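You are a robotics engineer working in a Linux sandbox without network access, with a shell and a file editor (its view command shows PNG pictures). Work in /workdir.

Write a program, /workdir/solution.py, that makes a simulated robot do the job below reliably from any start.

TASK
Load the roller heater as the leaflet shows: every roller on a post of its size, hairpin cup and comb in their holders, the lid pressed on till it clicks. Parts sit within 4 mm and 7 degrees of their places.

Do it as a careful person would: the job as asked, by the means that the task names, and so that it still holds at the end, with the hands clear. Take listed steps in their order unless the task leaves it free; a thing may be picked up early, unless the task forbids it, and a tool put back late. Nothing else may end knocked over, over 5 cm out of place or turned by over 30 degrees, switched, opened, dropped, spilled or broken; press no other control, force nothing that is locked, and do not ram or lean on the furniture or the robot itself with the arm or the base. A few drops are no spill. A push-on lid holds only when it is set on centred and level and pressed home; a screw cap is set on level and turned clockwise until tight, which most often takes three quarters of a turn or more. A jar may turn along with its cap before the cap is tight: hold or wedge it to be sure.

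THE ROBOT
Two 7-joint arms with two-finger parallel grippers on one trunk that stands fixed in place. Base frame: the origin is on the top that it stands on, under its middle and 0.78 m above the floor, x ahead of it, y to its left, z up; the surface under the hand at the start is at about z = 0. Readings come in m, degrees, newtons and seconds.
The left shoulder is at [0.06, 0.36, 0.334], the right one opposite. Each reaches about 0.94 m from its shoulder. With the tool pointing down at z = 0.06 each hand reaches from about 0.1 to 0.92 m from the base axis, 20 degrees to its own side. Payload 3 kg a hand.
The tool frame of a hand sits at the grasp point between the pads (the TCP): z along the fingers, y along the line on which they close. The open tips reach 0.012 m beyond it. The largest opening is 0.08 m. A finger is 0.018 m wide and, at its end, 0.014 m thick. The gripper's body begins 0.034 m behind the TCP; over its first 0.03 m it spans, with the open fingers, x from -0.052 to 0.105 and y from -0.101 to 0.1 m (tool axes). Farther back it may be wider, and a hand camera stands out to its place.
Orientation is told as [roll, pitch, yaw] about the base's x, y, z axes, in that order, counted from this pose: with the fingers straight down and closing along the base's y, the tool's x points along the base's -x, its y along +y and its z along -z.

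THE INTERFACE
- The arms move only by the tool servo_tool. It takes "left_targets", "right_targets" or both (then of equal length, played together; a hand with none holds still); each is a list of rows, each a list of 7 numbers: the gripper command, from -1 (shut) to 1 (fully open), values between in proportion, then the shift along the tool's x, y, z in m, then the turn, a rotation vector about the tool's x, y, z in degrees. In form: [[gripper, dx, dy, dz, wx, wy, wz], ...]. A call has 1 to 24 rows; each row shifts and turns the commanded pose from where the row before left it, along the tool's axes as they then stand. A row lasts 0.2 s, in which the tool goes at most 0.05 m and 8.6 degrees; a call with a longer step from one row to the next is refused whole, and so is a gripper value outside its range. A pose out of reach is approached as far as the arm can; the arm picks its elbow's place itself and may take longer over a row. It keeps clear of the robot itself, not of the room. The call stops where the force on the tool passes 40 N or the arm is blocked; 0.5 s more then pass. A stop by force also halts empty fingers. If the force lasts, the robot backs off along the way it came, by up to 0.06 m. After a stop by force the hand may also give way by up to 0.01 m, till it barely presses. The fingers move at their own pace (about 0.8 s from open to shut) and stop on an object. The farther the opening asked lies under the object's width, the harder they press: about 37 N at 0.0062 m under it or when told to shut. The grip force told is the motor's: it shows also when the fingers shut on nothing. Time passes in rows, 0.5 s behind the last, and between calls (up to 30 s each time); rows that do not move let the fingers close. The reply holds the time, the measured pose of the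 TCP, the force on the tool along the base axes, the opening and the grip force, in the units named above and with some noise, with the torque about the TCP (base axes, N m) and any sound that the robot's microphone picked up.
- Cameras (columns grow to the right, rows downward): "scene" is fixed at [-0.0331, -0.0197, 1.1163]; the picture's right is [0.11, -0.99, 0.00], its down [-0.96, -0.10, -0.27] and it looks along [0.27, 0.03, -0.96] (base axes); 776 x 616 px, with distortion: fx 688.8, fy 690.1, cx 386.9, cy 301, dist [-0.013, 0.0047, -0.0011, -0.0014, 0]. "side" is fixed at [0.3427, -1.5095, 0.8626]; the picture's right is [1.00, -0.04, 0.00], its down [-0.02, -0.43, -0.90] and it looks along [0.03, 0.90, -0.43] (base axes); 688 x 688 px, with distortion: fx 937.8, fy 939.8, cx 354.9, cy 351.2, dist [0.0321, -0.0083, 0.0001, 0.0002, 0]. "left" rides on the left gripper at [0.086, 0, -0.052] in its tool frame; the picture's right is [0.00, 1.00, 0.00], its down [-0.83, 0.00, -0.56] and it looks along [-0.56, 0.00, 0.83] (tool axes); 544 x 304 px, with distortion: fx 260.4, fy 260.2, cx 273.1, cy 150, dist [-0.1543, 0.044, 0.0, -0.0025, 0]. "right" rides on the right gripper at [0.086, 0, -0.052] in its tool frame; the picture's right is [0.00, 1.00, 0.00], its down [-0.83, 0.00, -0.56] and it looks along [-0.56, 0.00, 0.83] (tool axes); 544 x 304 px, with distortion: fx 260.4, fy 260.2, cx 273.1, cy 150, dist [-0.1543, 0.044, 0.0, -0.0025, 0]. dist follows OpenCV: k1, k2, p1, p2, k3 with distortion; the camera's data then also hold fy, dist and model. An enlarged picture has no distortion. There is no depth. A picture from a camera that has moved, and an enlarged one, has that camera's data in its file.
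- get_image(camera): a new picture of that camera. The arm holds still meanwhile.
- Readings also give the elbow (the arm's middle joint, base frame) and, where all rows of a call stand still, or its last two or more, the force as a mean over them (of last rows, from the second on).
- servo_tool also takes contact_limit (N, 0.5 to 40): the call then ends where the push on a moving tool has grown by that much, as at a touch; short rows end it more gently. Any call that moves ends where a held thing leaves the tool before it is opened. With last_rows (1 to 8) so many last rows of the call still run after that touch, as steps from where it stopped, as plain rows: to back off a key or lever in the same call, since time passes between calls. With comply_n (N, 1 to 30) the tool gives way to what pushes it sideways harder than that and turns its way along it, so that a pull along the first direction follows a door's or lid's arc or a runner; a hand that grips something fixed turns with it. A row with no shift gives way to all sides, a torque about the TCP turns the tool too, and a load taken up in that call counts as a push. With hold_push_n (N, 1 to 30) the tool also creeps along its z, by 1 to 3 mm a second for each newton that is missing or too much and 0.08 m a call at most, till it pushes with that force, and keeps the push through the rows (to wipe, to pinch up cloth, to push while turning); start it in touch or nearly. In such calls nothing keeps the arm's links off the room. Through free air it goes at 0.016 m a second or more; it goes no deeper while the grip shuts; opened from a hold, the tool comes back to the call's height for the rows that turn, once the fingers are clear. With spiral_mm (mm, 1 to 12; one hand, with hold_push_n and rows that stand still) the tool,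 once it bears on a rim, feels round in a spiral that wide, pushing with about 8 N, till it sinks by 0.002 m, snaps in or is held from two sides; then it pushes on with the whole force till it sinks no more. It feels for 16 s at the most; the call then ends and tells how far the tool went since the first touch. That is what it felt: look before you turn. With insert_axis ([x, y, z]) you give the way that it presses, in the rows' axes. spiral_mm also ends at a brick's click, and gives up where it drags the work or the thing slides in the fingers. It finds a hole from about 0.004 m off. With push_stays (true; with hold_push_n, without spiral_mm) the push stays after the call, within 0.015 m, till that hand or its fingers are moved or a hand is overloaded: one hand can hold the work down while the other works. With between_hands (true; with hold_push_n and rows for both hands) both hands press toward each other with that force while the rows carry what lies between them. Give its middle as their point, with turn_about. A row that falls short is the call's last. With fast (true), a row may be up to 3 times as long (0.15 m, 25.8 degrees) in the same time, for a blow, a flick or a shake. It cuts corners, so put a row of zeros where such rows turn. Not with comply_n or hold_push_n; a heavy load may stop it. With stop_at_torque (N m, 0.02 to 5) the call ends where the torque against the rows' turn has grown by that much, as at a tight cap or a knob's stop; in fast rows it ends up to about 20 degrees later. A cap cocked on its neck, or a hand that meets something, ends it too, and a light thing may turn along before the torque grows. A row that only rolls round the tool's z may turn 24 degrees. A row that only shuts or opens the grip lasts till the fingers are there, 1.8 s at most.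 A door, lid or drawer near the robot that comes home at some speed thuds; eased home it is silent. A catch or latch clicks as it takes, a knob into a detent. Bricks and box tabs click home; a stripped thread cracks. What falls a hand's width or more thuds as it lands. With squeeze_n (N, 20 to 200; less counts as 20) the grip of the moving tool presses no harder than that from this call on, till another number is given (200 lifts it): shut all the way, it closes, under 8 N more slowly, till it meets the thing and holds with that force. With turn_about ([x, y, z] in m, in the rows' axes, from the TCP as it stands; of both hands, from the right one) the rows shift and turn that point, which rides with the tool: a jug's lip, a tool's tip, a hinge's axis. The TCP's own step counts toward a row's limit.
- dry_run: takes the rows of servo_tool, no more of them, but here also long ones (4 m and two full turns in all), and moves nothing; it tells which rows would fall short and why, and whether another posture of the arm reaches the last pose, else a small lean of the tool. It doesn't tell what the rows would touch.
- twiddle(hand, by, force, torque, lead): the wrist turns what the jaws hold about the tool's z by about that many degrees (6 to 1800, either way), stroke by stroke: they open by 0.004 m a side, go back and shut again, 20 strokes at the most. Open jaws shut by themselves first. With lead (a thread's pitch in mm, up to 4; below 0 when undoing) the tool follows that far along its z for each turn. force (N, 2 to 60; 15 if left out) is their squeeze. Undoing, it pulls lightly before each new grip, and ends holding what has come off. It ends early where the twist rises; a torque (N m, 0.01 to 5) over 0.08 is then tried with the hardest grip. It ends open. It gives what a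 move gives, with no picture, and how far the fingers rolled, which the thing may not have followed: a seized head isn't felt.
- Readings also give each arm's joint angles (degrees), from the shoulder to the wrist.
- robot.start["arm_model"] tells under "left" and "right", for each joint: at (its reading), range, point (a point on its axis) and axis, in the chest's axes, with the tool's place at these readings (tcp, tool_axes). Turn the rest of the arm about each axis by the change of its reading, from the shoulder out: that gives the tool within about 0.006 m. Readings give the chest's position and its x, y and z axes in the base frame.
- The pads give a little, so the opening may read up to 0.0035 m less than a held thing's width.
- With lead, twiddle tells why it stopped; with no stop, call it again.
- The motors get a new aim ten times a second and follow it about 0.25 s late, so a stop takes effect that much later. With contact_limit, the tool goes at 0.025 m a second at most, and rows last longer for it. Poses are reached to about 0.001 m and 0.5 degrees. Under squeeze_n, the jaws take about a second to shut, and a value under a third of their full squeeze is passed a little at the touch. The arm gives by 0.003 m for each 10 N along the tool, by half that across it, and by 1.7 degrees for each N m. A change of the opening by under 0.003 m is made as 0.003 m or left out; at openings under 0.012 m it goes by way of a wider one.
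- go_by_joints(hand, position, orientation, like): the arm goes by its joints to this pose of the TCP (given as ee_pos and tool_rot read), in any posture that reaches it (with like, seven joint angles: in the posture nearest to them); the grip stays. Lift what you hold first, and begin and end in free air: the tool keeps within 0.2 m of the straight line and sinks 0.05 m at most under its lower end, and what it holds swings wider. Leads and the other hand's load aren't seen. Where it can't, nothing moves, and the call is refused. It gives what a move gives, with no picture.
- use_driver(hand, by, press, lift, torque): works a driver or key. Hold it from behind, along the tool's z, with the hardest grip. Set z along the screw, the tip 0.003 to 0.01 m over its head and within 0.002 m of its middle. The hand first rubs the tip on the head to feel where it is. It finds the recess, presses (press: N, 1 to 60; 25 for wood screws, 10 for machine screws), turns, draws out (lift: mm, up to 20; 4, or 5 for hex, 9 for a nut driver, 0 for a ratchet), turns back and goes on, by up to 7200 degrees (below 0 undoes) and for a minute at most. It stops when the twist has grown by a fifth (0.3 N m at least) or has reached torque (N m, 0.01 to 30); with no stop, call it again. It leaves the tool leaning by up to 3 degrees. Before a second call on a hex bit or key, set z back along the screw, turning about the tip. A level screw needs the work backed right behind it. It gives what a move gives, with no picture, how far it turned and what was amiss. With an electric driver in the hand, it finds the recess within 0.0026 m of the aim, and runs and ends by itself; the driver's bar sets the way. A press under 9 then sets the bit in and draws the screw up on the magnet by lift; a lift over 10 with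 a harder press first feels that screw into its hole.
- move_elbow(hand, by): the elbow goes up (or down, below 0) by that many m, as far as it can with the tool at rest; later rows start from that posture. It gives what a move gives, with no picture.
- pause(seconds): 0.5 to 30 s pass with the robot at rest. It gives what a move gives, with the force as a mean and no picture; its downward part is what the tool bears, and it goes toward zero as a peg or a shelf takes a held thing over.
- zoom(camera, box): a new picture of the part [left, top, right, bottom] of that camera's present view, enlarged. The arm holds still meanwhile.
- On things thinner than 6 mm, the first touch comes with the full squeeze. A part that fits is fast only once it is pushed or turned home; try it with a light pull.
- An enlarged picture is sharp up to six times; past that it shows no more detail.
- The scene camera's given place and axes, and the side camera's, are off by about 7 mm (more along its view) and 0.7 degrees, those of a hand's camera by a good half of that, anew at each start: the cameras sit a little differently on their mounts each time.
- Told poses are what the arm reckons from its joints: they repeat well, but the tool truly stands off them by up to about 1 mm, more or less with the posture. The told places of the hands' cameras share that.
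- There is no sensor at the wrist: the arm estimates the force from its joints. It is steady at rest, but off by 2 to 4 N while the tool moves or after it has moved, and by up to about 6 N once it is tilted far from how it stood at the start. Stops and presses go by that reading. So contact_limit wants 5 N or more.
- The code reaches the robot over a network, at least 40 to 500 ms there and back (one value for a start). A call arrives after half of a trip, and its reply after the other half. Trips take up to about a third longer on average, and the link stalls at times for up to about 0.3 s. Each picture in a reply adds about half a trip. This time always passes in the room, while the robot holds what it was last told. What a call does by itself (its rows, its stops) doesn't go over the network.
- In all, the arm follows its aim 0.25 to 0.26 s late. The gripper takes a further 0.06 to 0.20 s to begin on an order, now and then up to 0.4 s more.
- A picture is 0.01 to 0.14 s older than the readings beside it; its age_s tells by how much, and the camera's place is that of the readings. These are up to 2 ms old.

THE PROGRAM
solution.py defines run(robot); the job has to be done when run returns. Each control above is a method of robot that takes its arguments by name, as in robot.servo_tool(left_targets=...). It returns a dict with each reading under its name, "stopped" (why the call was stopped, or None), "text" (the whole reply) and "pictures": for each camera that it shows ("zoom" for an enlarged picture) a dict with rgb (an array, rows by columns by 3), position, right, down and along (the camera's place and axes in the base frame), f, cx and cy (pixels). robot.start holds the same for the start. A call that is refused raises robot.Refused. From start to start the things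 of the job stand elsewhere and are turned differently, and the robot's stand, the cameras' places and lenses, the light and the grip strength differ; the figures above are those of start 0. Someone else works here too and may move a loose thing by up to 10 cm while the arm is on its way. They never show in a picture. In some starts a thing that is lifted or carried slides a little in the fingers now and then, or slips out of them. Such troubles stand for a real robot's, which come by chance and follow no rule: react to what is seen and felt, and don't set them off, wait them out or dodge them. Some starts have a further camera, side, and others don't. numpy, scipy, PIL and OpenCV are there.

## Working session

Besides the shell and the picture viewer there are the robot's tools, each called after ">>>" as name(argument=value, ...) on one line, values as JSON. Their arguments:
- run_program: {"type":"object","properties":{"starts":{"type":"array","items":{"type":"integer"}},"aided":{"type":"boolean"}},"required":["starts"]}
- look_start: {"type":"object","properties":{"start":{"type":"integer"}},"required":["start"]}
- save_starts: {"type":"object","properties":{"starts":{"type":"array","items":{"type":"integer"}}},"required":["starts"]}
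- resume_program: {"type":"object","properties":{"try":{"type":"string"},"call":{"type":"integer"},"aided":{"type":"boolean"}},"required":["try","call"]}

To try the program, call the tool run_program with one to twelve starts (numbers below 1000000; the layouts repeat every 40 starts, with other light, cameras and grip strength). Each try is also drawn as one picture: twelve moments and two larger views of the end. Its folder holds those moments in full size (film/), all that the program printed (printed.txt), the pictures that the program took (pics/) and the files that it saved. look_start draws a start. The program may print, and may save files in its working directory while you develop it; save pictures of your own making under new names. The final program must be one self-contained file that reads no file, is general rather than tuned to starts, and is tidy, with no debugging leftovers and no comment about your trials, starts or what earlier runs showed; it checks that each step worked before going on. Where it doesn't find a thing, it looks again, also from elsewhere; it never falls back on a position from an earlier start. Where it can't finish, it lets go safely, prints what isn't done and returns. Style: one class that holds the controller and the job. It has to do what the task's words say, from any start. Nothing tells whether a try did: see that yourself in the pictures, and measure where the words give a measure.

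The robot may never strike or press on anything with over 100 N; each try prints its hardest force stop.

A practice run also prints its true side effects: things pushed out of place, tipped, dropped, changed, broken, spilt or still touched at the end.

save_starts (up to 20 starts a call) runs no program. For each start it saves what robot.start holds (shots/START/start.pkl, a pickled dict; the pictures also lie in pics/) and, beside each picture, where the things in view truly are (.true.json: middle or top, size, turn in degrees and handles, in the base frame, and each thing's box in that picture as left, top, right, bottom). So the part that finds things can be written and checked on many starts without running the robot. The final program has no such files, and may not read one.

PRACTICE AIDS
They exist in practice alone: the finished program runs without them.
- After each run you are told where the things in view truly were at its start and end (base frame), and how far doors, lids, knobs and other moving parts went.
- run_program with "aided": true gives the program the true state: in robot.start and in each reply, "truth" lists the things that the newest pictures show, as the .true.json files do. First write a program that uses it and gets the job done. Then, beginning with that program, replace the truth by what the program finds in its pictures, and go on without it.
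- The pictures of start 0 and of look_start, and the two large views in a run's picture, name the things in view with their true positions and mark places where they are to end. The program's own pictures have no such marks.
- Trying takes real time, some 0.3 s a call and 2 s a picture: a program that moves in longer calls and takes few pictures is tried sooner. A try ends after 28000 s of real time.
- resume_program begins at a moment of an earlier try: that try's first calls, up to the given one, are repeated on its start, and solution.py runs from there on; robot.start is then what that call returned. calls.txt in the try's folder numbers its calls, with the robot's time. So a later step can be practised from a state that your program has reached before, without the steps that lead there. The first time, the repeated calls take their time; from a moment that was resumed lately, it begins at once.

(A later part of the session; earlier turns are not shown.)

```bash
cd /workdir; sed -n 340,368p src/a_head.py; cat src/c_motion.py
```

```text
            return None
        path.append(q)


def limit_room(arm, q):
    return np.minimum(q - arm.limits[:, 0], arm.limits[:, 1] - q).min(-1)


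def effort(arm, q):
    """How awkward postures are."""
    return np.abs(q - READY) @ EFFORT + 4 * np.maximum(0, 0.25 - limit_room(arm, q))


def swing(axis, a, b):
    """The angle about the axis that takes a toward b."""
    a, b = (v - axis * dot(v, axis)[..., None] for v in (a, b))
    return np.arctan2(dot(axis, np.cross(a, b)), dot(a, b))


def two_swings(outer, inner, a, b, sign):
    """The angles about two crossing axes that take a to b; not a number where there are none."""
    k, normal = outer @ inner, np.cross(outer, inner)
    alpha = (k * dot(inner, a) - dot(outer, b)) / (k * k - 1)
    beta = (k * dot(outer, b) - dot(inner, a)) / (k * k - 1)
    rest = (dot(a, a) - alpha ** 2 - beta ** 2 - 2 * alpha * beta * k) / (normal @ normal)
    gamma = sign * np.sqrt(np.where(rest >= 0, rest, np.nan))
    middle = alpha[..., None] * outer + beta[..., None] * inner + gamma[..., None] * normal
    return swing(outer, middle, b), swing(inner, a, middle)
class RollerLoader:
    """Finds the heater and its parts, plans clear arm motions and loads the parts one by one."""

    def __init__(self, robot):
        self.robot = robot
        self.state = dict(robot.start)
        self.arms = {hand: make_arm(robot.start, hand) for hand in HANDS}
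        self.feet = [block(np.eye(4), arm.points[0], 0.077, 0.077, 0.12, True) for arm in self.arms.values()]
        self.feet.append(block(np.eye(4), (0, 0), 0.055, 0.055, 0.12, True))
        self.opening = {hand: 0.08 for hand in HANDS}
        self.aim = {hand: self.tool(hand) for hand in HANDS}
        self.load = {hand: None for hand in HANDS}
        self.mounts = {camera: np.eye(4) for camera in ("scene", *HANDS)}
        self.whites = {camera: np.ones(3) for camera in self.mounts}
        self.heater = None
        self.mat = None
        self.things = []
        self.prepared = False
        self.written_off = 0
        self.setbacks = 0
        self.attempt = None
        self.failures = []
        self.clicked = False
        self.random = np.random.default_rng(0)

    # ------------------------------------------------------------ readings and plain moves

    def joints(self, hand):
        return np.radians(self.state[hand + "_joint angles"])

    def tool(self, hand):
        rot = Rotation.from_euler("xyz", self.state[hand + "_tool_rot"], degrees=True).as_matrix()
        return pose(self.state[hand + "_ee_pos"], rot) @ DOWN

    def width(self, hand):
        return self.state[hand + "_gripper_width"]

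    def call(self, control, **arguments):
        try:
            reply = getattr(self.robot, control)(**arguments)
        except self.robot.Refused as refusal:
            raise Setback(f"{control} was refused: {refusal}") from None
        self.state.update(reply)
        self.clicked |= any("heard" in line and ("snap" in line or "click" in line)
                            for line in reply["text"].splitlines())
        return reply

    def rows(self, hand, goal, step):
        """Rows that take the tool straight to the goal."""
        grip = float(np.clip(self.opening[hand] / 0.04 - 1, -1, 1))
        distance, angle = apart(self.aim[hand], goal)
        aims = [between(self.aim[hand], goal, part) for part in np.linspace(0, 1, int(max(distance / step, angle / 6)) + 2)]
        changes = [inv(a) @ b for a, b in zip(aims, aims[1:])]
        return [[grip, *change[:3, 3].tolist(), *np.degrees(rotvec(change[:3, :3])).tolist()] for change in changes]

    def note_aim(self, hand, aim, play):
        """Keeps track of the commanded pose after a move, and checks that the load is still held."""
        distance, angle = apart(self.tool(hand), aim)
        self.aim[hand] = aim if distance < play and angle < 2.5 else self.tool(hand)
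        self.check_load(hand)

    def servo(self, hand, goal, step=0.025, **options):
        """Moves the tool straight to the goal; tells why it stopped, or None."""
        begin, rows, stopped = self.aim[hand], self.rows(hand, goal, step), None
        while rows and not stopped:
            stopped = self.call("servo_tool", **{hand + "_targets": rows[:24]}, **options)["stopped"]
            rows = rows[24:]
        if stopped:
            way, gone = (end[:3, 3] - begin[:3, 3] for end in (goal, self.tool(hand)))
            goal = between(begin, goal, np.clip(way @ gone / (way @ way + 1e-12), 0, 1))
        self.note_aim(hand, goal, 0.002 if stopped else 0.004)
        return stopped

    def move(self, hand, goal, step=0.025, **options):
        """A straight move that has to arrive."""
        stopped = self.servo(hand, goal, step, **options)
        distance, angle = apart(self.tool(hand), goal)
        if stopped or distance > 0.004 or angle > 2.5:
            raise Setback(f"the {hand} hand ended {distance * 1000:.0f} mm from its goal ({stopped})")

    def grip(self, hand, opening, **options):
        if abs(opening - self.opening[hand]) > 1e-4:
            self.opening[hand] = opening
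            self.servo(hand, self.aim[hand], **options)

    def reachable(self, hand, goal):
        return "fall short" not in self.call("dry_run", **{hand + "_targets": self.rows(hand, goal, 0.04)})["text"]

    # ------------------------------------------------------------ clearance

    def height_at(self, spots):
        """The height of the table, the mat or the heater under the spots."""
        heights = np.zeros(spots.shape[:-1])
        for frame, half, _ in [(self.mat, np.r_[MAT, 0], False), *heater_solids(self.heater)[:2]]:
            over = (np.abs((spots - frame[:3, 3]) @ frame[:3, :2]) < half[:2]).all(-1)
            heights = np.where(over, frame[2, 3] + half[2], heights)
        return heights

    def surroundings(self):
        """The leaflet that leans back behind the mat, and the iron and the open case beside it."""
        sheet = self.mat @ pose([0.185, 0, -MAT_TOP]) @ spun(15, Y) @ pose([0.05, 0, 0.13])
        return [(sheet, np.array([0.05, 0.5, 0.145]), False), block(self.mat, (0.11, -0.6), 0.15, 0.135, 0.08),
                block(self.mat, (0.13, -0.6), 0.13, 0.1, 0.155), block(self.mat, (0.1, -0.8), 0.25, 0.18, 0.2),
                block(self.mat, (0.3, -0.9), 0.1, 0.28, 0.46), block(self.mat, (0.65, 0), 0.2, 2.0, 1.5)]

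    def solids(self, without=()):
        """Everything that stands in the room, but for the given things and what the hands hold."""
        if self.heater is None:
            return [block(np.eye(4), (1.15, 0), 1.0, 2.0, 0.3)]
        beside = any(self.height_at(thing.frame[:3, 3]) == 0 for thing in without)
        without = [*without, *(load.thing for load in self.load.values() if load)]
        solids = heater_solids(self.heater)
        for thing in self.things:
            if not any(thing is other for other in without):
                solids += thing_solids(thing.kind, thing.frame)
        # What a thing is taken from is sunk a little, so that the fingers may come close to it.
        solids += [(pose([0, 0, -1.008]), np.array([3.0, 3.0, 1.0]), False),
                   (moved(self.mat, ((MAT_RIM if beside else -0.008) - 0.05) * Z), np.r_[MAT, 0.05], False)]
        return solids + self.surroundings()

    def body(self, hand, q, opening, load=None):
        """Spheres over the arm, the hand and its load: centres, radii and the links they ride on."""
        arm = self.arms[hand]
        frames = link_frames(arm, q)
        balls = hand_spheres(opening)
        riders = np.full(len(balls), 7)
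        if load:
            extra = placed_spheres(load.thing.kind, load.grip)
            balls = np.vstack([balls, extra])
            riders = np.r_[riders, np.full(len(extra), 8)]
        links = frames[..., arm.link, :, :]
        centres = np.concatenate([apply(links[..., :3, :3], arm.centres) + links[..., :3, 3],
                                  place_points(frames[..., 7, :, :] @ arm.tool, balls[:, :3])], -2)
        return centres, np.r_[arm.radii, balls[:, 3]], np.r_[arm.link, riders]

    def guarded(self, centres, radii):
        """Below zero where the robot would refuse to bring a hand so near to its own feet."""
        room = gap(centres, radii, self.feet) - 0.031
        return np.where(room > 0, 1.0, room)

    def clearance(self, hand, q, solids, load=None, opening=None, mates=None, bare=False):
        """For each posture of the other arm and each of this one, the least gap to the room and to the robot.

        With bare, the hand's own gap to the room is left to the caller."""
        other = OTHER[hand]
        centres, radii, link = self.body(hand, q, self.opening[hand] if opening is None else opening, load)
        outer, end, upper = link >= 3, link >= 6, (link == 1) | (link == 2)
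        exposed = outer & (link < 7) if bare else outer
        own = norm(centres[:, end, None] - centres[:, None, upper], axis=-1) - radii[end, None] - radii[upper]
        least = np.min([gap(centres[:, exposed], radii[exposed], solids), own.min((1, 2)) - 0.01,
                        self.guarded(centres[:, link == 7], radii[link == 7]),
                        sphere_gap(centres[:, outer], radii[outer], MAST[:, :3], MAST[:, 3] + 0.01),
                        sphere_gap(centres[:, end], radii[end], centres[0, link == 0], radii[link == 0] + 0.005)], 0)
        gaps = []
        for mate in [self.joints(other)] if mates is None else mates:
            others, sizes, links = self.body(other, mate, 0.04)
            sizes = sizes + np.select([links == 0, links < 7], [0.01, 0.025], -0.005)
            gaps.append(np.minimum(least, sphere_gap(centres[:, outer], radii[outer], others, sizes)))
        return np.array(gaps)

    def hand_gap(self, tools, opening, solids):
        balls = hand_spheres(opening)
        centres, radii = place_points(tools, balls[:, :3]), balls[:, 3]
        return np.min([gap(centres, radii, solids), sphere_gap(centres, radii, MAST[:, :3], MAST[:, 3]),
                       self.guarded(centres, radii)], 0)

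    def approach(self, hand, goal, above, solids, mates, limit=np.inf):
        """The best posture from which the tool goes straight from above to the goal, with one for the other arm."""
        arm, best = self.arms[hand], None
        q = postures(arm, goal) if limit > 0.5 else np.empty((0, 7))
        q = q[effort(arm, q) < limit]
        if not len(q):
            return None
        q = q[np.argsort(effort(arm, q))[:30]]
        strain, room = effort(arm, q), self.clearance(hand, q, solids, None, 0.04, mates, True).max(0)
        cost = strain + 50 * np.maximum(0, 0.03 - room)
        for i in [i for i in np.argsort(cost) if room[i] > 0][:9:2]:
            path = follow(arm, q[i], above) if cost[i] < limit else None
            if path is None:
                continue
            rooms = self.clearance(hand, path, solids, None, 0.04, mates, True).min(1)
            costs = strain[i] + 50 * np.maximum(0, 0.03 - rooms) + 0.3 * (np.arange(len(mates)) > 0)
            k = np.where(rooms > 0, costs, np.inf).argmin()
            if rooms[k] > 0 and costs[k] < limit:
                best = SimpleNamespace(hand=hand, goal=goal, above=above, q=path[-1], low=q[i], mate=mates[k],
                                       cost=costs[k], room=rooms[k])
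                limit = best.cost - 0.3
        return best

    # ------------------------------------------------------------ moves through free air

    def route(self, hand, goal, margin):
        """Postures by which the arm gets to the goal posture and keeps a margin to everything, or None."""
        arm, load, solids = self.arms[hand], self.load[hand], self.solids()
        ends = np.array([self.joints(hand), goal])
        slack = self.clearance(hand, ends, solids, load)[0] - 0.002
        if slack[1] < -0.008:
            return None
        level = load and load.thing.kind in ("cup", "lid")
        play = min(0.02, limit_room(arm, ends[0]) - 0.01)

        def clear(q):
            need = np.minimum(margin, (slack + 2 * margin * cdist(q, ends)).min(1))
            free = (self.clearance(hand, q, solids, load)[0] >= need) & (limit_room(arm, q) > play)
            return free & ((tool_pose(arm, q) @ load.grip)[:, 2, 2] > np.cos(np.radians(20))) if level else free

        def passable(a, b):
            return clear(np.linspace(a, b, int(np.abs(b - a).max() / 0.04) + 2)).all()

        if passable(*ends):
            return [goal]
        stops = [READY]
        for q, shift in product([*ends, ends.mean(0)], (0.04, 0.08, 0.14)):
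            tool = tool_pose(arm, q)
            paths = (follow(arm, q, aim) for aim in (moved(tool, shift * Z), tool @ pose(-shift * Z)))
            stops += [path[-1] for path in paths if path is not None]
        mixes = self.random.dirichlet(np.full(len(stops), 0.15), 150) @ np.array(stops)
        stops = np.vstack([stops, mixes + self.random.normal(0, 1, (150, 7)) * np.linspace(0, 0.5, 150)[:, None]])
        stops = np.vstack([ends, stops[clear(stops)]])
        lengths, checked = cdist(stops, stops) + 0.4, set()
        for _ in range(600):
            before = dijkstra(lengths, indices=1, return_predecessors=True)[1]
            path = [0]
            while before[path[-1]] >= 0:
                path.append(before[path[-1]])
            if len(path) == 1:
                break
            for a, b in sorted(set(zip(path, path[1:])) - checked, key=min):
                if not passable(stops[a], stops[b]):
                    lengths[a, b] = lengths[b, a] = np.inf
                    break
                checked.add((a, b))
            else:
                return list(stops[path[1:]])
        return None

    def swing_to(self, hand, end):
        """Goes straight by the joints to a posture; tells whether the robot took that on."""
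        trace = tool_pose(self.arms[hand], np.linspace(self.joints(hand), end, 15))
        aim, trace = trace[-1], trace[:, :3, 3]
        bulge = norm(trace - np.linspace(trace[0], trace[-1], 15), axis=1).max()
        if bulge > 0.17 or trace[:, 2].min() < min(trace[0, 2], trace[-1, 2]) - 0.04:
            return False
        angles = Rotation.from_matrix((aim @ DOWN)[:3, :3]).as_euler("xyz", degrees=True)
        try:
            stopped = self.call("go_by_joints", hand=hand, position=aim[:3, 3].tolist(), orientation=angles.tolist(),
                                like=np.degrees(end).tolist())["stopped"]
        except Setback:
            return False
        self.note_aim(hand, aim, 0 if stopped else 0.01)
        if stopped or apart(self.tool(hand), aim)[0] > 0.01:
            raise Setback(f"the {hand} arm was stopped on its way ({stopped})")
        return True

    def leg(self, hand, begin, end):
        """One leg of a route. If the robot declines it, it is halved, and once it is short, steered by the tool."""
        if self.swing_to(hand, end):
            return
        if np.abs(end - begin).max() > 0.25:
            self.leg(hand, begin, (begin + end) / 2)
            self.leg(hand, (begin + end) / 2, end)
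        else:
            self.move(hand, tool_pose(self.arms[hand], end))

    def travel(self, hand, goal):
        if np.abs(goal - self.joints(hand)).max() <= 0.03:
            return
        stops = self.route(hand, goal, 0.02) or self.route(hand, goal, 0.006)
        if not stops:
            raise Setback(f"no clear way for the {hand} arm")
        for stop in stops:
            self.leg(hand, self.joints(hand), stop)

    def arrange(self, hand, goal, mate):
        """Brings the other arm to the posture mate and then this one to its goal."""
        other = OTHER[hand]
        if np.abs(mate - self.joints(other)).max() > 0.03:
            beside = norm((self.tool(hand)[:3, 3] - self.arms[other].points[0])[:2]) < 0.3
            if beside or self.clearance(other, np.linspace(self.joints(other), mate, 20), []).min() < 0.01:
                self.travel(hand, READY)
            self.travel(other, mate)
        self.travel(hand, goal)

    def begin(self, plan):
        """Takes the arms to where a plan starts."""
        self.attempt = plan
        self.arrange(plan.hand, plan.q, plan.mate)

    def check_load(self, hand):
        load = self.load[hand]
        if load and self.width(hand) < 0.5 * load.width:
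            self.load[hand] = None
            raise Setback(f"the {load.thing.kind} part slipped out of the {hand} hand")
```

```bash
cd /workdir; cat src/d_plan.py
```

```text
    # ------------------------------------------------------------ planning grasps and placings

    def best_way(self, hands, tools, costs, opening, solids, heights, least_gap):
        """The best way to bring a hand straight down to one of the tool poses, or None.

        The costs are given per pose, or per pose and hand. Ways like those that have failed are put last."""
        tools, best, bar = np.array(tools), None, np.inf
        room = np.min([self.hand_gap(moved(tools, lift * Z), opening, solids) for lift in (0, 0.01, 0.025, 0.05)], 0)
        costs = costs.reshape(len(tools), -1) + np.outer(tightness(room), np.ones(len(hands)))
        ranks = np.where(room[:, None] > least_gap, costs, np.inf)
        for failure in self.failures:
            unlike = ((((tools - failure.goal)[:, :3]) / [0.8, 0.8, 0.8, 0.05]) ** 2).sum((1, 2))
            ranks += np.outer(4 * np.exp(-unlike), [hand == failure.hand for hand in hands])
        order = [divmod(k, len(hands)) for k in np.argsort(ranks, None, "stable") if ranks.flat[k] < np.inf]
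        for i, h in order[:500]:
            for lower, height in enumerate(heights):
                above, rank = moved(tools[i], height * Z), ranks[i, h] + 0.5 * lower
                mates = [self.joints(OTHER[hands[h]]), *PARKS] if self.load[hands[h]] else PARKS
                plan = self.approach(hands[h], tools[i], above, solids, mates, bar - rank)
                if plan:
                    best, bar = plan, plan.cost + rank - 0.2
                    best.index, best.gap, best.cost = i, room[i], plan.cost + costs[i, h]
                    break
        return best

    def pick(self, thing, grasps, without=()):
        """The best way to take the thing with one of the grasps, or None."""
        if not grasps:
            return None
        frames, costs = (np.array(column) for column in zip(*grasps))
        tools, opening = thing.frame @ frames, span(thing.kind, frames[0]) + 0.016
        tips = place_points(tools, [(0.009 * x, (opening / 2 + 0.014) * y, 0.012) for x, y in product((-1, 1), repeat=2)])
        fit = ((tips[..., 2] - self.height_at(tips)).min(1) > 0.002) & (np.abs(tools[:, 2, 1]) < 0.25)
        frames, solids = frames[fit], self.solids([thing, *without])
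        plan = self.best_way(HANDS, tools[fit], costs[fit], opening, solids, (0.11, 0.075, 0.05), 0.002) if fit.any() else None
        if plan:
            plan.thing, plan.grasp, plan.opening, plan.clear_of = thing, frames[plan.index], opening, None
        return plan

    def seat_frame(self, kind, index):
        return self.heater @ pose(np.add(SEATS[kind][index], HALF[kind][2] * Z))

    def free_seats(self, kind):
        taken = {thing.seat for thing in self.things if thing.kind == kind}
        return [index for index in range(len(SEATS[kind])) if index not in taken]

    def seat_choices(self, kind, grip):
        """Free seats, turns and heights of release for a held thing, with the tool's poses and their costs."""
        spins = (0, 180) if kind in FLAT else range(0, 360, 15)
        lean = np.degrees(np.arccos(np.clip(-grip[2, 2], -1, 1)))
        choices = list(product(self.free_seats(kind), spins, RELEASE.get(kind, (0, 0.012)))) if lean < 52 else []
        tools = [moved(self.seat_frame(kind, seat), lift * Z) @ spun(spin) @ inv(grip) for seat, spin, lift in choices]
        return choices, np.array(tools), np.array([0.5 * seat + 250 * lift + lean / 12 for seat, _, lift in choices])

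    def seating(self, hand):
        """The best way to bring what the hand holds to a free seat, or None."""
        thing, grip = self.load[hand].thing, self.load[hand].grip
        choices, tools, costs = self.seat_choices(thing.kind, grip)
        height = CARRY_HEIGHT - MAT_TOP - SEATS[thing.kind][0][2]
        opening = self.load[hand].breadth + 0.006
        plan = choices and self.best_way([hand], tools, costs, opening, self.solids(), (height,), 0.001)
        if plan:
            plan.seat, plan.spin, plan.lift = choices[plan.index]
        return plan

    def rated_grasps(self, thing):
        """Grasps with each hand's cost of what follows: going to the seat, passing the thing on, or setting it down."""
        kind, solids, extras, rated = thing.kind, self.solids([thing]), {}, []
        for grasp, cost in grasps_on(kind, thing.frame):
            grip = settled(kind, inv(grasp))
            key = tuple(np.round(grip[:3, 2:], 3).ravel())
            if key not in extras:
                _, tools, costs = self.seat_choices(kind, grip)
                room = self.hand_gap(tools, span(kind, grasp) + 0.006, solids) if len(tools) else costs
                indirect = min([*(PASSING_COST + extra for _, extra in takeovers(kind, inv(grip))),
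                                np.inf if kind == "comb" else DETOUR_COST])
                costs = np.where(room > 0.003, costs + tightness(room), np.inf)
                order = [i for i in np.argsort(costs) if costs[i] < indirect]
                extras[key] = np.array([next((costs[i] for i in order if kind not in FLAT or len(postures(arm, tools[i]))),
                                             indirect) for arm in self.arms.values()])
            if extras[key].min() < np.inf:
                rated.append((grasp, cost + extras[key]))
        return rated

    def choose(self, things):
        """A way to take one of the things, or else to take away something that is in the way."""
        choices = [(thing, self.rated_grasps(thing)) for thing in things]
        choices += [(thing, lengthwise_grasps(thing.kind, thing.frame)) for thing in things]
        best = None
        for thing, grasps in choices:
            plan = self.pick(thing, grasps)
            if plan and plan.cost < EASY:
                return plan
            best = plan if plan and (not best or plan.cost < best.cost) else best
        for (thing, grasps), other in product(choices, self.things):
            near = apart(thing.frame, other.frame)[0] < 0.1 + HALF[other.kind][0]
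            if near and other.seat is None and other is not thing and other.kind != "comb":
                extra = PASSING_COST if other.kind == "lid" else DETOUR_COST
                wanted = self.pick(thing, grasps, [other])
                if wanted and (not best or wanted.cost + extra < best.cost):
                    plan = self.pick(other, grasps_on(other.kind, other.frame))
                    if plan:
                        best, plan.clear_of, plan.cost = plan, wanted, wanted.cost + extra
        if not best:
            raise Setback(f"no way to take the {things[0].kind} part")
        return best

    def meeting(self, giver):
        """The best postures of both arms for passing the load to the other hand, or None."""
        taker, solids = OTHER[giver], self.solids()
        grasp = inv(self.load[giver].grip)
        tops = sorted(takeovers(self.load[giver].thing.kind, grasp), key=lambda top: top[1])[:8]
        choices, best = [], None
        for top, extra in tops * (240 // max(len(tops), 1)):
            # The two tools form a V, which is headed, tilted and placed at random.
            up = -unit(grasp[:3, 2] + top[:3, 2] - 0.05 * grasp[:3, 0])
            side = unit(np.cross(up, grasp[:3, 2] - top[:3, 2]))
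            vee = pose(np.zeros(3), np.column_stack([np.cross(side, up), side, up]))
            x, y, z, heading, tilt, roll = self.random.uniform([-0.07, -0.15, 0.18, 0, -30, -15],
                                                               [0.02, 0.15, 0.26, 360, 30, 15])
            frame = pose([self.mat[0, 3] + x, y, z]) @ spun(heading) @ spun(tilt, Y) @ spun(roll, X) @ inv(vee)
            if self.hand_gap(frame @ np.array([grasp, top]), 0.05, solids).min() > 0.02:
                strains = [effort(self.arms[hand], postures(self.arms[hand], frame @ tool)).min(initial=99)
                           for hand, tool in ((giver, grasp), (taker, top))]
                choices.append((sum(strains) + extra, extra, frame, top))
        for bound, extra, frame, top in sorted(choices, key=lambda choice: choice[0])[:100]:
            if bound > (best.cost - 0.3 if best else 99):
                break
            offer = self.approach(giver, frame @ grasp, frame @ grasp @ pose(-0.07 * Z), solids, [PARK])
            take = offer and self.approach(taker, frame @ top, frame @ top @ pose(-0.07 * Z), solids, [offer.low])
            if take and (not best or offer.cost + take.cost + extra < best.cost):
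                ways_out = [self.clearance(a.hand, np.linspace(a.q, PARK, 30), solids, None, 0.05, [b.low]).min()
                            for a, b in ((offer, take), (take, offer))]
                if min(ways_out) > 0.01:
                    best = SimpleNamespace(offer=offer, take=take, top=top, cost=offer.cost + take.cost + extra)
        return best

    def resting(self, hand, lying):
        """The best way to stand or lay the load on a free part of the mat, or None."""
        load, solids = self.load[hand], self.solids()
        kind, old = load.thing.kind, load.thing.frame
        up = -unit(load.grip[2, :3] * [1, 1, 0])
        rest = np.array([Z, np.cross(up, Z), up]) if lying else turn(Z, np.arctan2(old[1, 0], old[0, 0]))
        height = HALF[kind][0 if lying else 2]
        spots = np.array([pose(spot, rest) for spot in place_points(self.mat, list(product(
            np.linspace(-0.105, 0.09, 14), np.linspace(-0.39, 0.39, 40), [height])))])
        balls = thing_spheres(kind)
        centres = place_points(spots, balls[:, :3])
        room = gap(centres, balls[:, 3], [solid for solid in solids if solid[0][2, 3] > 0])
        room = np.minimum(room, gap(centres, balls[:, 3], self.feet) - 0.05)
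        room[(np.abs(place_points(inv(self.mat), centres)[..., :2]) > MAT).any((1, 2))] = 0
        if load.clear_of:
            wanted = hand_spheres(load.clear_of.opening)
            for tool in (load.clear_of.goal, moved(load.clear_of.goal, 0.04 * Z)):
                room = np.minimum(room, sphere_gap(centres, balls[:, 3], place_points(tool, wanted[:, :3]), wanted[:, 3]))
        costs = 4 * norm(spots[:, :3, 3] - old[:3, 3], axis=1) - 60 * np.minimum(room, 0.02 if kind == "lid" else 0.08)
        best = [i for i in np.argsort(costs) if room[i] > 0.008][:60]
        if not best:
            return None
        spins = [0] if kind == "lid" else range(0, 360, 30)
        frames = np.array([pose(spots[i, :3, 3]) @ spun(spin) @ pose((0, 0, 0), spots[i, :3, :3])
                           for i in best for spin in spins])
        costs = np.repeat(costs[best], len(spins))
        if lying:
            again = frames @ pose(-0.019 * Z) @ from_above(kind, frames[0])
            costs = costs + tightness(self.hand_gap(again, 2 * height + 0.016, solids))
        heights = (0.03,) if kind == "lid" else (0.08, 0.05)
        return self.best_way([hand], frames @ inv(load.grip), costs, min(0.08, load.breadth + 0.012), solids, heights, 0.002)
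```

```bash
cd /workdir; cat src/e_sight.py
```

```text
    # ------------------------------------------------------------ pictures and fitting

    def as_view(self, camera, picture):
        balls = [np.column_stack(self.body(hand, self.joints(hand), self.width(hand))[:2]) for hand in HANDS]
        told = pose(picture["position"], Rotation.from_matrix(
            np.column_stack([picture[axis] for axis in ("right", "down", "along")])).as_matrix())
        return SimpleNamespace(camera=camera, told=told, frame=told @ self.mounts[camera], white=self.whites[camera],
                               rgb=cv2.GaussianBlur(np.asarray(picture["rgb"], np.float32), (0, 0), 0.7),
                               focus=np.array([picture["f"], picture.get("fy", picture["f"])]),
                               centre=np.array([picture["cx"], picture["cy"]]), dist=picture.get("dist", np.zeros(5)),
                               robot=np.vstack(balls))

    def look(self, camera):
        return self.as_view(camera, self.call("get_image", camera=camera)["pictures"][camera])

    def tiles(self):
        """Enlarged pictures from the scene camera that cover the mat and its surroundings."""
        whole, views = self.as_view("scene", self.robot.start["pictures"]["scene"]), []
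        for spot in place_points(self.mat, [(-0.04, y, 0.03) for y in (0.39, 0.13, -0.13, -0.39)]):
            middle, half = pixels(whole, spot), 0.25 * whole.focus[0] / norm(spot - whole.frame[:3, 3])
            middle = np.clip(middle, half, np.array(whole.rgb.shape[1::-1]) - half)
            box = np.r_[middle - half, middle + half].astype(int).tolist()
            views.append(self.as_view("scene", self.call("zoom", camera="scene", box=box)["pictures"]["zoom"]))
        return views

    def peek(self, hands, targets, spins, leans, distance):
        """Takes a hand to where its camera looks at one of the targets; gives that view, or None."""
        choices = list(product(targets, spins, leans))
        tools = [viewpoint(target, distance, spin, lean) for target, spin, lean in choices]
        costs = np.array([abs(lean - leans[0]) / 15 for _, _, lean in choices])
        plan = self.best_way(hands, tools, costs, 0.08, self.solids(), (0,), 0.02)
        if not plan:
            return None
        self.begin(plan)
        return self.look(plan.hand)

    def holder(self, thing):
        return next((hand for hand in HANDS if self.load[hand] and self.load[hand].thing is thing), None)

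    def screens(self, view, thing):
        """Spheres over all that may hide the thing in a view."""
        balls = [view.robot]
        for other in self.things:
            hand = self.holder(other)
            if other is not thing:
                balls.append(placed_spheres(other.kind, self.tool(hand) @ self.load[hand].grip if hand else other.frame))
        return np.vstack(balls)

    def judge(self, thing, frame, views):
        """How well the views bear out the thing at this frame, and how much of it the best of them shows."""
        marks, seen, tinted = [], 0, thing is HEATER
        share = 0.5 if any(thing is known for known in self.things) else 1.0
        for view in views:
            edge = edge_marks(view, thing.kind, frame, 0.0014)
            used = edge.shown & edge.inside & ~hidden(view.frame[:3, 3], edge.points, self.screens(view, thing))
            marks.extend(edge.marks[used])
            seen = max(seen, used.sum() / max(edge.shown.sum(), 1))
            for index, piece in enumerate(LOOKS[thing.kind]):
                coloured = has_colour(edge.inner[used & (edge.pieces == index)], piece.colour, share)
                tinted |= coloured.sum() > max(3, 0.35 * len(coloured))
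        return np.mean(marks or 0) * (1 if tinted else 0.3), seen

    def fit(self, thing, frame, views, spread, reach, axes=np.eye(3), cameras=()):
        """Moves the frame until the thing's contour lies on the edges in the views.

        The spread tells how far it may shift along and turn about the axes. The mounts of the given cameras are fitted too."""
        spread = np.concatenate([spread, *(MOUNT_SPREAD[int(camera == "scene")] for camera in cameras)])
        mounts = [np.r_[self.mounts[camera][:3, 3], rotvec(self.mounts[camera][:3, :3])] for camera in cameras]
        total, screens = np.concatenate([np.zeros(6), *mounts]) / spread, [self.screens(view, thing) for view in views]
        for width in np.geomspace(reach, 0.0015, 5):
            rows, misses, noises = [], [], []
            for view, balls in zip(views, screens):
                view.frame = view.told @ self.mounts[view.camera]
                points, normals, _ = edge_matches(view, thing.kind, frame, width, balls)
                rays, rot = points - view.frame[:3, 3], view.frame[:3, :3]
                blocks = [normals @ axes, np.cross(points - frame[:3, 3], normals) @ axes]
                for camera in cameras:
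                    blocks += [-part @ rot * (camera == view.camera) for part in (normals, np.cross(rays, normals))]
                rows.append(np.hstack(blocks) * spread)
                misses.append(dot(normals, rays))
                noises.append(0.0005 + norm(rays, axis=1) / view.focus[0])
            rows, misses, noises = (np.concatenate(part) for part in (rows, misses, noises))
            change = np.zeros(len(spread))
            for scale in np.geomspace(width, width / 4, 6):
                weights = 1 / (1 + ((misses + rows @ change) / scale) ** 2) ** 2 / noises ** 2
                change = -np.linalg.solve(rows.T * weights @ rows + np.eye(len(spread)), rows.T * weights @ misses + total)
            total += change
            change *= spread
            around = pose(frame[:3, 3], axes)
            frame = around @ nudge(change[:6]) @ inv(around) @ frame
            for i, camera in enumerate(cameras, 1):
                self.mounts[camera] = self.mounts[camera] @ nudge(change[6 * i:6 * i + 6])
            for view in views:
                view.frame = view.told @ self.mounts[view.camera]
        return frame

    def closed_end(self, thing, frame, view):
        """1 where the view shows that a roller's closed end is its frame's top, -1 where its foot, else 0."""
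        eye = view.frame[:3, 3]
        side = np.sign((eye - frame[:3, 3]) @ frame[:3, 2])
        face = place_points(frame, [(x, y, side * HALF[thing.kind][2]) for x, y in product((-0.003, 0, 0.003), repeat=2)])
        rgb, inside = colours_at(view, face[None])
        facing = side * unit(eye - face[4]) @ frame[:3, 2]
        if facing < 0.3 or not inside.all() or hidden(eye, face, self.screens(view, thing)).any():
            return 0
        return side * np.sign(np.median(tint(rgb, LOOKS[thing.kind][0].colour)) - 0.18)

    def place(self, thing, frame, views, reach):
        """Fits a thing that rests near this frame: its new frame, score, how much of it shows, whether its ends are told."""
        views = [view for view in views if edge_marks(view, thing.kind, frame, 0).inside.any()]
        if not views:
            return SimpleNamespace(frame=frame, score=0, seen=0, told=False)
        leaning = thing.kind in ROLLERS and 0.2 < abs(frame[2, 2]) < 0.97
        spread = LEANING if leaning else ROLLED if thing.kind in ROLLERS else ON_GROUND
        frame, told = self.fit(thing, frame, views, spread, reach), 0
        if abs(frame[2, 2]) < 0.09:
            sink = self.height_at(frame[:3, 3]) + HALF[thing.kind][0] - frame[2, 3]
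            if abs(sink) < 0.006:
                frame = self.fit(thing, moved(frame, sink * Z), views, LEVEL, 0.003)
        if leaning or abs(frame[2, 2]) < 0.7:
            told = sum(self.closed_end(thing, frame, view) for view in views)
            frame = frame @ spun(180 * (told < 0), X)
        elif thing.kind in ROLLERS and frame[2, 2] > np.cos(np.radians(5)):
            frame = pose(frame[:3, 3])
        score, seen = self.judge(thing, frame, views)
        return SimpleNamespace(frame=frame, score=score, seen=seen, told=told != 0)

    # ------------------------------------------------------------ finding things

    def ground(self, kind):
        """A grid of spots on whatever a thing of this kind may rest on."""
        spots = np.stack([*np.mgrid[-0.05:0.65:0.003, -0.75:0.75:0.003], np.zeros((234, 500))], -1)
        spots[..., 2] = MAT_TOP if kind == "heater" else self.height_at(spots)
        return spots

    def missing(self, kind):
        return len(SEATS[kind]) - sum(thing.kind == kind for thing in self.things)

    def find_heater(self, views):
        ground = self.ground("heater")
        fits = [self.place(HEATER, frame, views, 0.006) for view in views for frame in likely_frames(view, "heater", ground, 3)]
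        best = max((fit for fit in fits if fit.seen > SEEN), key=lambda fit: fit.score, default=None)
        return best.frame if best and best.score > 0.5 else None

    def search(self, views, leaning=False):
        """Looks in the views for the things that are not known, and takes the best matches that do not overlap."""
        found = []
        for kind in filter(self.missing, ROLLERS if leaning else SEATS):
            ground, count = self.ground(kind), self.missing(kind) + 3
            frames = [frame for view in views for frame in likely_frames(view, kind, ground, count, leaning)]
            frames += [self.seat_frame(kind, seat) for seat in self.free_seats(kind)]
            for frame in frames:
                thing = SimpleNamespace(kind=kind, frame=frame, seat=None, told=False)
                if not self.overlaps(thing):
                    fit = self.place(thing, frame, views, 0.004)
                    thing.frame, thing.told = fit.frame, fit.told
                    found += [thing] if fit.score > FOUND / 2 else []
        while found:
            ratings = np.array([self.judge(thing, thing.frame, views) for thing in found])
            best = (ratings[:, 0] * (ratings[:, 1] > SEEN) * (3 + ratings[:, 1])).argmax()
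            if ratings[best, 0] < FOUND or ratings[best, 1] <= SEEN:
                break
            self.settle(found[best], found[best].frame)
            self.things.append(found[best])
            found = [thing for thing in found if self.missing(thing.kind) and not self.overlaps(thing)]

    def overlaps(self, thing):
        balls = placed_spheres(thing.kind, thing.frame)
        others = [other for other in self.things if not self.holder(other) and (thing.kind == "lid") == (other.kind == "lid")]
        solids = [thing_solids(other.kind, other.frame)[0] for other in others]
        return gap(balls[:, :3], balls[:, 3], solids) < -0.005 or gap(thing.frame[None, :3, 3], 0, self.surroundings()) < 0

    def settle(self, thing, frame):
        """Notes where a thing is and whether that is one of its seats."""
        thing.frame, thing.seat = frame, None
        for index in range(len(SEATS[thing.kind])):
            seat = self.seat_frame(thing.kind, index)
            near = norm(frame[:3, 3] - seat[:3, 3]) < (0.004 if thing.kind == "comb" else 0.006)
            square = thing.kind not in FLAT or abs(frame[:3, 1] @ seat[:3, 1]) > np.cos(np.radians(4))
            if near and square and frame[2, 2] > 0.98 and (thing.kind != "lid" or self.clicked):
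                thing.frame, thing.seat = seat, index

    def recheck(self, things, views):
        """Fits known things anew, and forgets and returns those that the views show to be gone."""
        gone = []
        for thing in things:
            if thing.seat is not None and self.judge(thing, thing.frame, views)[0] > STILL_SEATED.get(thing.kind, 0.2):
                continue
            fit = self.place(thing, thing.frame, views, 0.005)
            if fit.seen > SEEN and fit.score > FOUND - 0.1:
                self.settle(thing, fit.frame)
                thing.told |= fit.told
            elif fit.seen > SEEN + 0.2:
                gone.append(thing)
        self.things = [thing for thing in self.things if not any(thing is other for other in gone)]
        return gone

    def move_heater(self, frame):
        self.heater = frame
        for thing in self.things:
            if thing.seat is not None:
                thing.frame = self.seat_frame(thing.kind, thing.seat)

    def sight_heater(self, views):
        """Follows the heater if it has been moved."""
        fit = self.place(HEATER, self.heater, views, 0.006)
        if fit.seen > SEEN / 2 and fit.score < 0.4:
            frame = self.find_heater(self.tiles())
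            if frame is not None and apart(frame, self.heater)[0] > 0.003:
                self.move_heater(frame)
                raise Setback("the heater has been moved")
        elif fit.score > self.judge(HEATER, self.heater, views)[0] + 0.05:
            self.move_heater(fit.frame)

    def balance(self, views):
        """Sets each camera's white by the bare front of the heater."""
        plain = place_points(self.heater, [[(x, y, BASE[2]) for x in (-0.103, -0.068) for y in np.linspace(-0.12, 0.12, 9)]])
        for camera in self.whites:
            samples = (colours_at(view, plain) for view in views if view.camera == camera)
            white = np.median(np.vstack([np.ones((1, 3)), *(rgb[inside & (rgb.max(-1) < 245)] for rgb, inside in samples)]), 0)
            self.whites[camera] *= (white + 6) / (white + 6).mean()

    def prepare(self):
        """Finds the heater and the mat, and looks at the heater from several sides."""
        self.heater, self.things = None, []
        self.park(PARKS[self.setbacks % 3])
        view = self.look("scene")
        rough = self.find_heater([view])
        if rough is None:
            raise Setback("the heater is not to be seen")
        self.heater = self.fit(HEATER, rough, [view], LEVEL, 0.008, cameras=["scene"])
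        self.mat = self.fit(PAD, self.heater @ pose(0.028 * X), [view], LEVEL, 0.03)
        tiles = self.tiles()
        self.balance(tiles)
        self.search(tiles)
        views = [self.peek([hand], [self.heater[:3, 3] + 0.04 * Z], range(spin - 30, spin + 31, 20), [lean], distance)
                 for hand, (distance, spin, lean) in product(HANDS, SIDES)]
        self.calibrate(tiles, [view for view in views if view])

    def calibrate(self, tiles, views):
        """Fits the heater's place and the mounts of all cameras to the views of it."""
        found = (self.find_heater([view]) for view in views)
        heater = next((frame for frame in found if frame is not None), None)
        if heater is None:
            raise Setback("the hands' cameras do not find the heater")
        shift = heater @ inv(self.heater)
        self.heater, self.mat, self.things = moved(heater, (MAT_TOP - heater[2, 3]) * Z), shift @ self.mat, []
        self.mounts["scene"] = inv(tiles[0].told) @ shift @ tiles[0].frame
        self.balance(views)
        for reach in (0.014, 0.004):
            self.heater = self.fit(HEATER, self.heater, views + tiles, LEVEL, reach, cameras=list(self.mounts))
        self.mat = self.fit(PAD, moved(self.mat, (MAT_TOP - self.mat[2, 3]) * Z), tiles, LEVEL, 0.012)
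        if min(self.judge(HEATER, self.heater, [view for view in views if view.camera == hand])[0] for hand in HANDS) < FOUND:
            raise Setback("the cameras do not agree on the heater")
        self.prepared = True

    def survey(self):
        """Checks on everything from the scene camera; what that does not show, the hands look for."""
        views = self.tiles()
        self.sight_heater(views)
        cover = [thing for thing in self.things if thing.kind == "lid" and apart(thing.frame, self.heater)[0] < 0.12]
        self.recheck(cover or self.things, views)
        if not self.free_seats("lid"):
            return
        self.search(views)
        self.search(views, leaning=True)
        if all(thing.seat is not None or thing.kind == "lid" for thing in self.things):
            self.written_off = 0
        spots = place_points(self.mat, list(product((-0.2, -0.03, 0.14), (-0.48, -0.3, -0.1, 0.1, 0.3, 0.48), [0.03])))
        around = np.array(list(product((-0.06, 0, 0.06), (-0.06, 0, 0.06), [0])))
        shade = [hidden(views[0].frame[:3, 3], spot + around, views[0].robot).sum() for spot in spots]
        for spot in spots[np.argsort(np.negative(shade), kind="stable")]:
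            if sum(map(self.missing, SEATS)) <= self.written_off:
                break
            view = self.peek(HANDS, [spot], range(0, 360, 30), (15, 0, 30, -15), 0.27)
            known = len(self.things)
            self.search([view] if view else [])
            self.recheck(self.things[known:], views)
        self.written_off = sum(map(self.missing, SEATS))

    def inspect(self, thing):
        """Looks at the ends of a lying roller until it is plain which is the closed one."""
        heading = np.degrees(np.arctan2(thing.frame[1, 2], thing.frame[0, 2]))
        for spins, distance in product([(0, 180, 25, -25, 155, 205), (0, 35, -35), (180, 145, 215)], (0.22, 0.3)):
            if thing.told:
                return
            view = self.peek(HANDS, [thing.frame[:3, 3]], heading + np.array(spins), (-12, 0, -24), distance)
            if view and self.recheck([thing], [view]):
                raise Setback(f"the {thing.kind} part is not where it was")
        if not thing.told:
            raise Setback(f"the ends of a {thing.kind} roller are not to be seen")

    def check_comb(self, comb):
        """Looks at the comb in its holder from the side, as one of its ends may have stayed up on the rim."""
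        heading = np.degrees(np.arctan2(comb.frame[1, 0], comb.frame[0, 0]))
        view = self.peek(HANDS, [comb.frame[:3, 3]], heading + np.array([0, 180, 25, -25, 155, 205]), (-12, 0), 0.22)
        if not view:
            return
        guesses = [comb.frame @ pose([0, 0.002 * end, 0.007 * abs(end)]) @ spun(6.7 * end, X) for end in (0, 1, -1)]
        frames = [self.fit(comb, frame, [view], IN_SLOT, 0.005, comb.frame[:3, :3]) for frame in guesses]
        scores = [self.judge(comb, frame, [view])[0] for frame in frames]
        if max(scores) > max(FOUND, scores[0] + 0.1):
            comb.frame, comb.seat = frames[np.argmax(scores)], None
            raise Setback("one end of the comb has stayed up")

    def sight(self, thing, views, required=True):
        """Fits the thing that is to be taken, and its neighbours, to the views from close by."""
        before = thing.frame
        fit = self.place(thing, thing.frame, views, 0.007)
        if thing.kind == "comb":
            # The hand sees the comb end-on, which tells little about its place along its length.
            fit.frame = fit.frame @ pose((inv(fit.frame) @ before)[1, 3] * Y)
        score, seen = self.judge(thing, fit.frame, views[-1:])
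        if score < FOUND - 0.1 and (required or seen > SEEN) or fit.frame[:3, 2] @ before[:3, 2] < 0:
            thing.frame = fit.frame if score > FOUND else before
            raise Setback(f"the {thing.kind} part is not as it was")
        if seen > SEEN / 2:
            thing.frame = fit.frame
        near = [other for other in self.things if other is not thing and other.seat is None
                and apart(other.frame, before)[0] < 0.1]
        if not self.setbacks and self.recheck(near, views[-1:]):
            raise Setback(f"something near the {thing.kind} part has been moved")

    def sight_load(self, hand, views):
        """Follows the load if it has slid in the fingers."""
        load, tool = self.load[hand], self.tool(hand)
        before = tool @ load.grip
        frame = self.fit(load.thing, before, views, IN_FINGERS, 0.008, tool[:3, :3])
        if self.judge(load.thing, frame, views)[0] > max(FOUND - 0.1, self.judge(load.thing, before, views)[0] + 0.05):
            load.grip = settled(load.thing.kind, inv(tool) @ frame)
```

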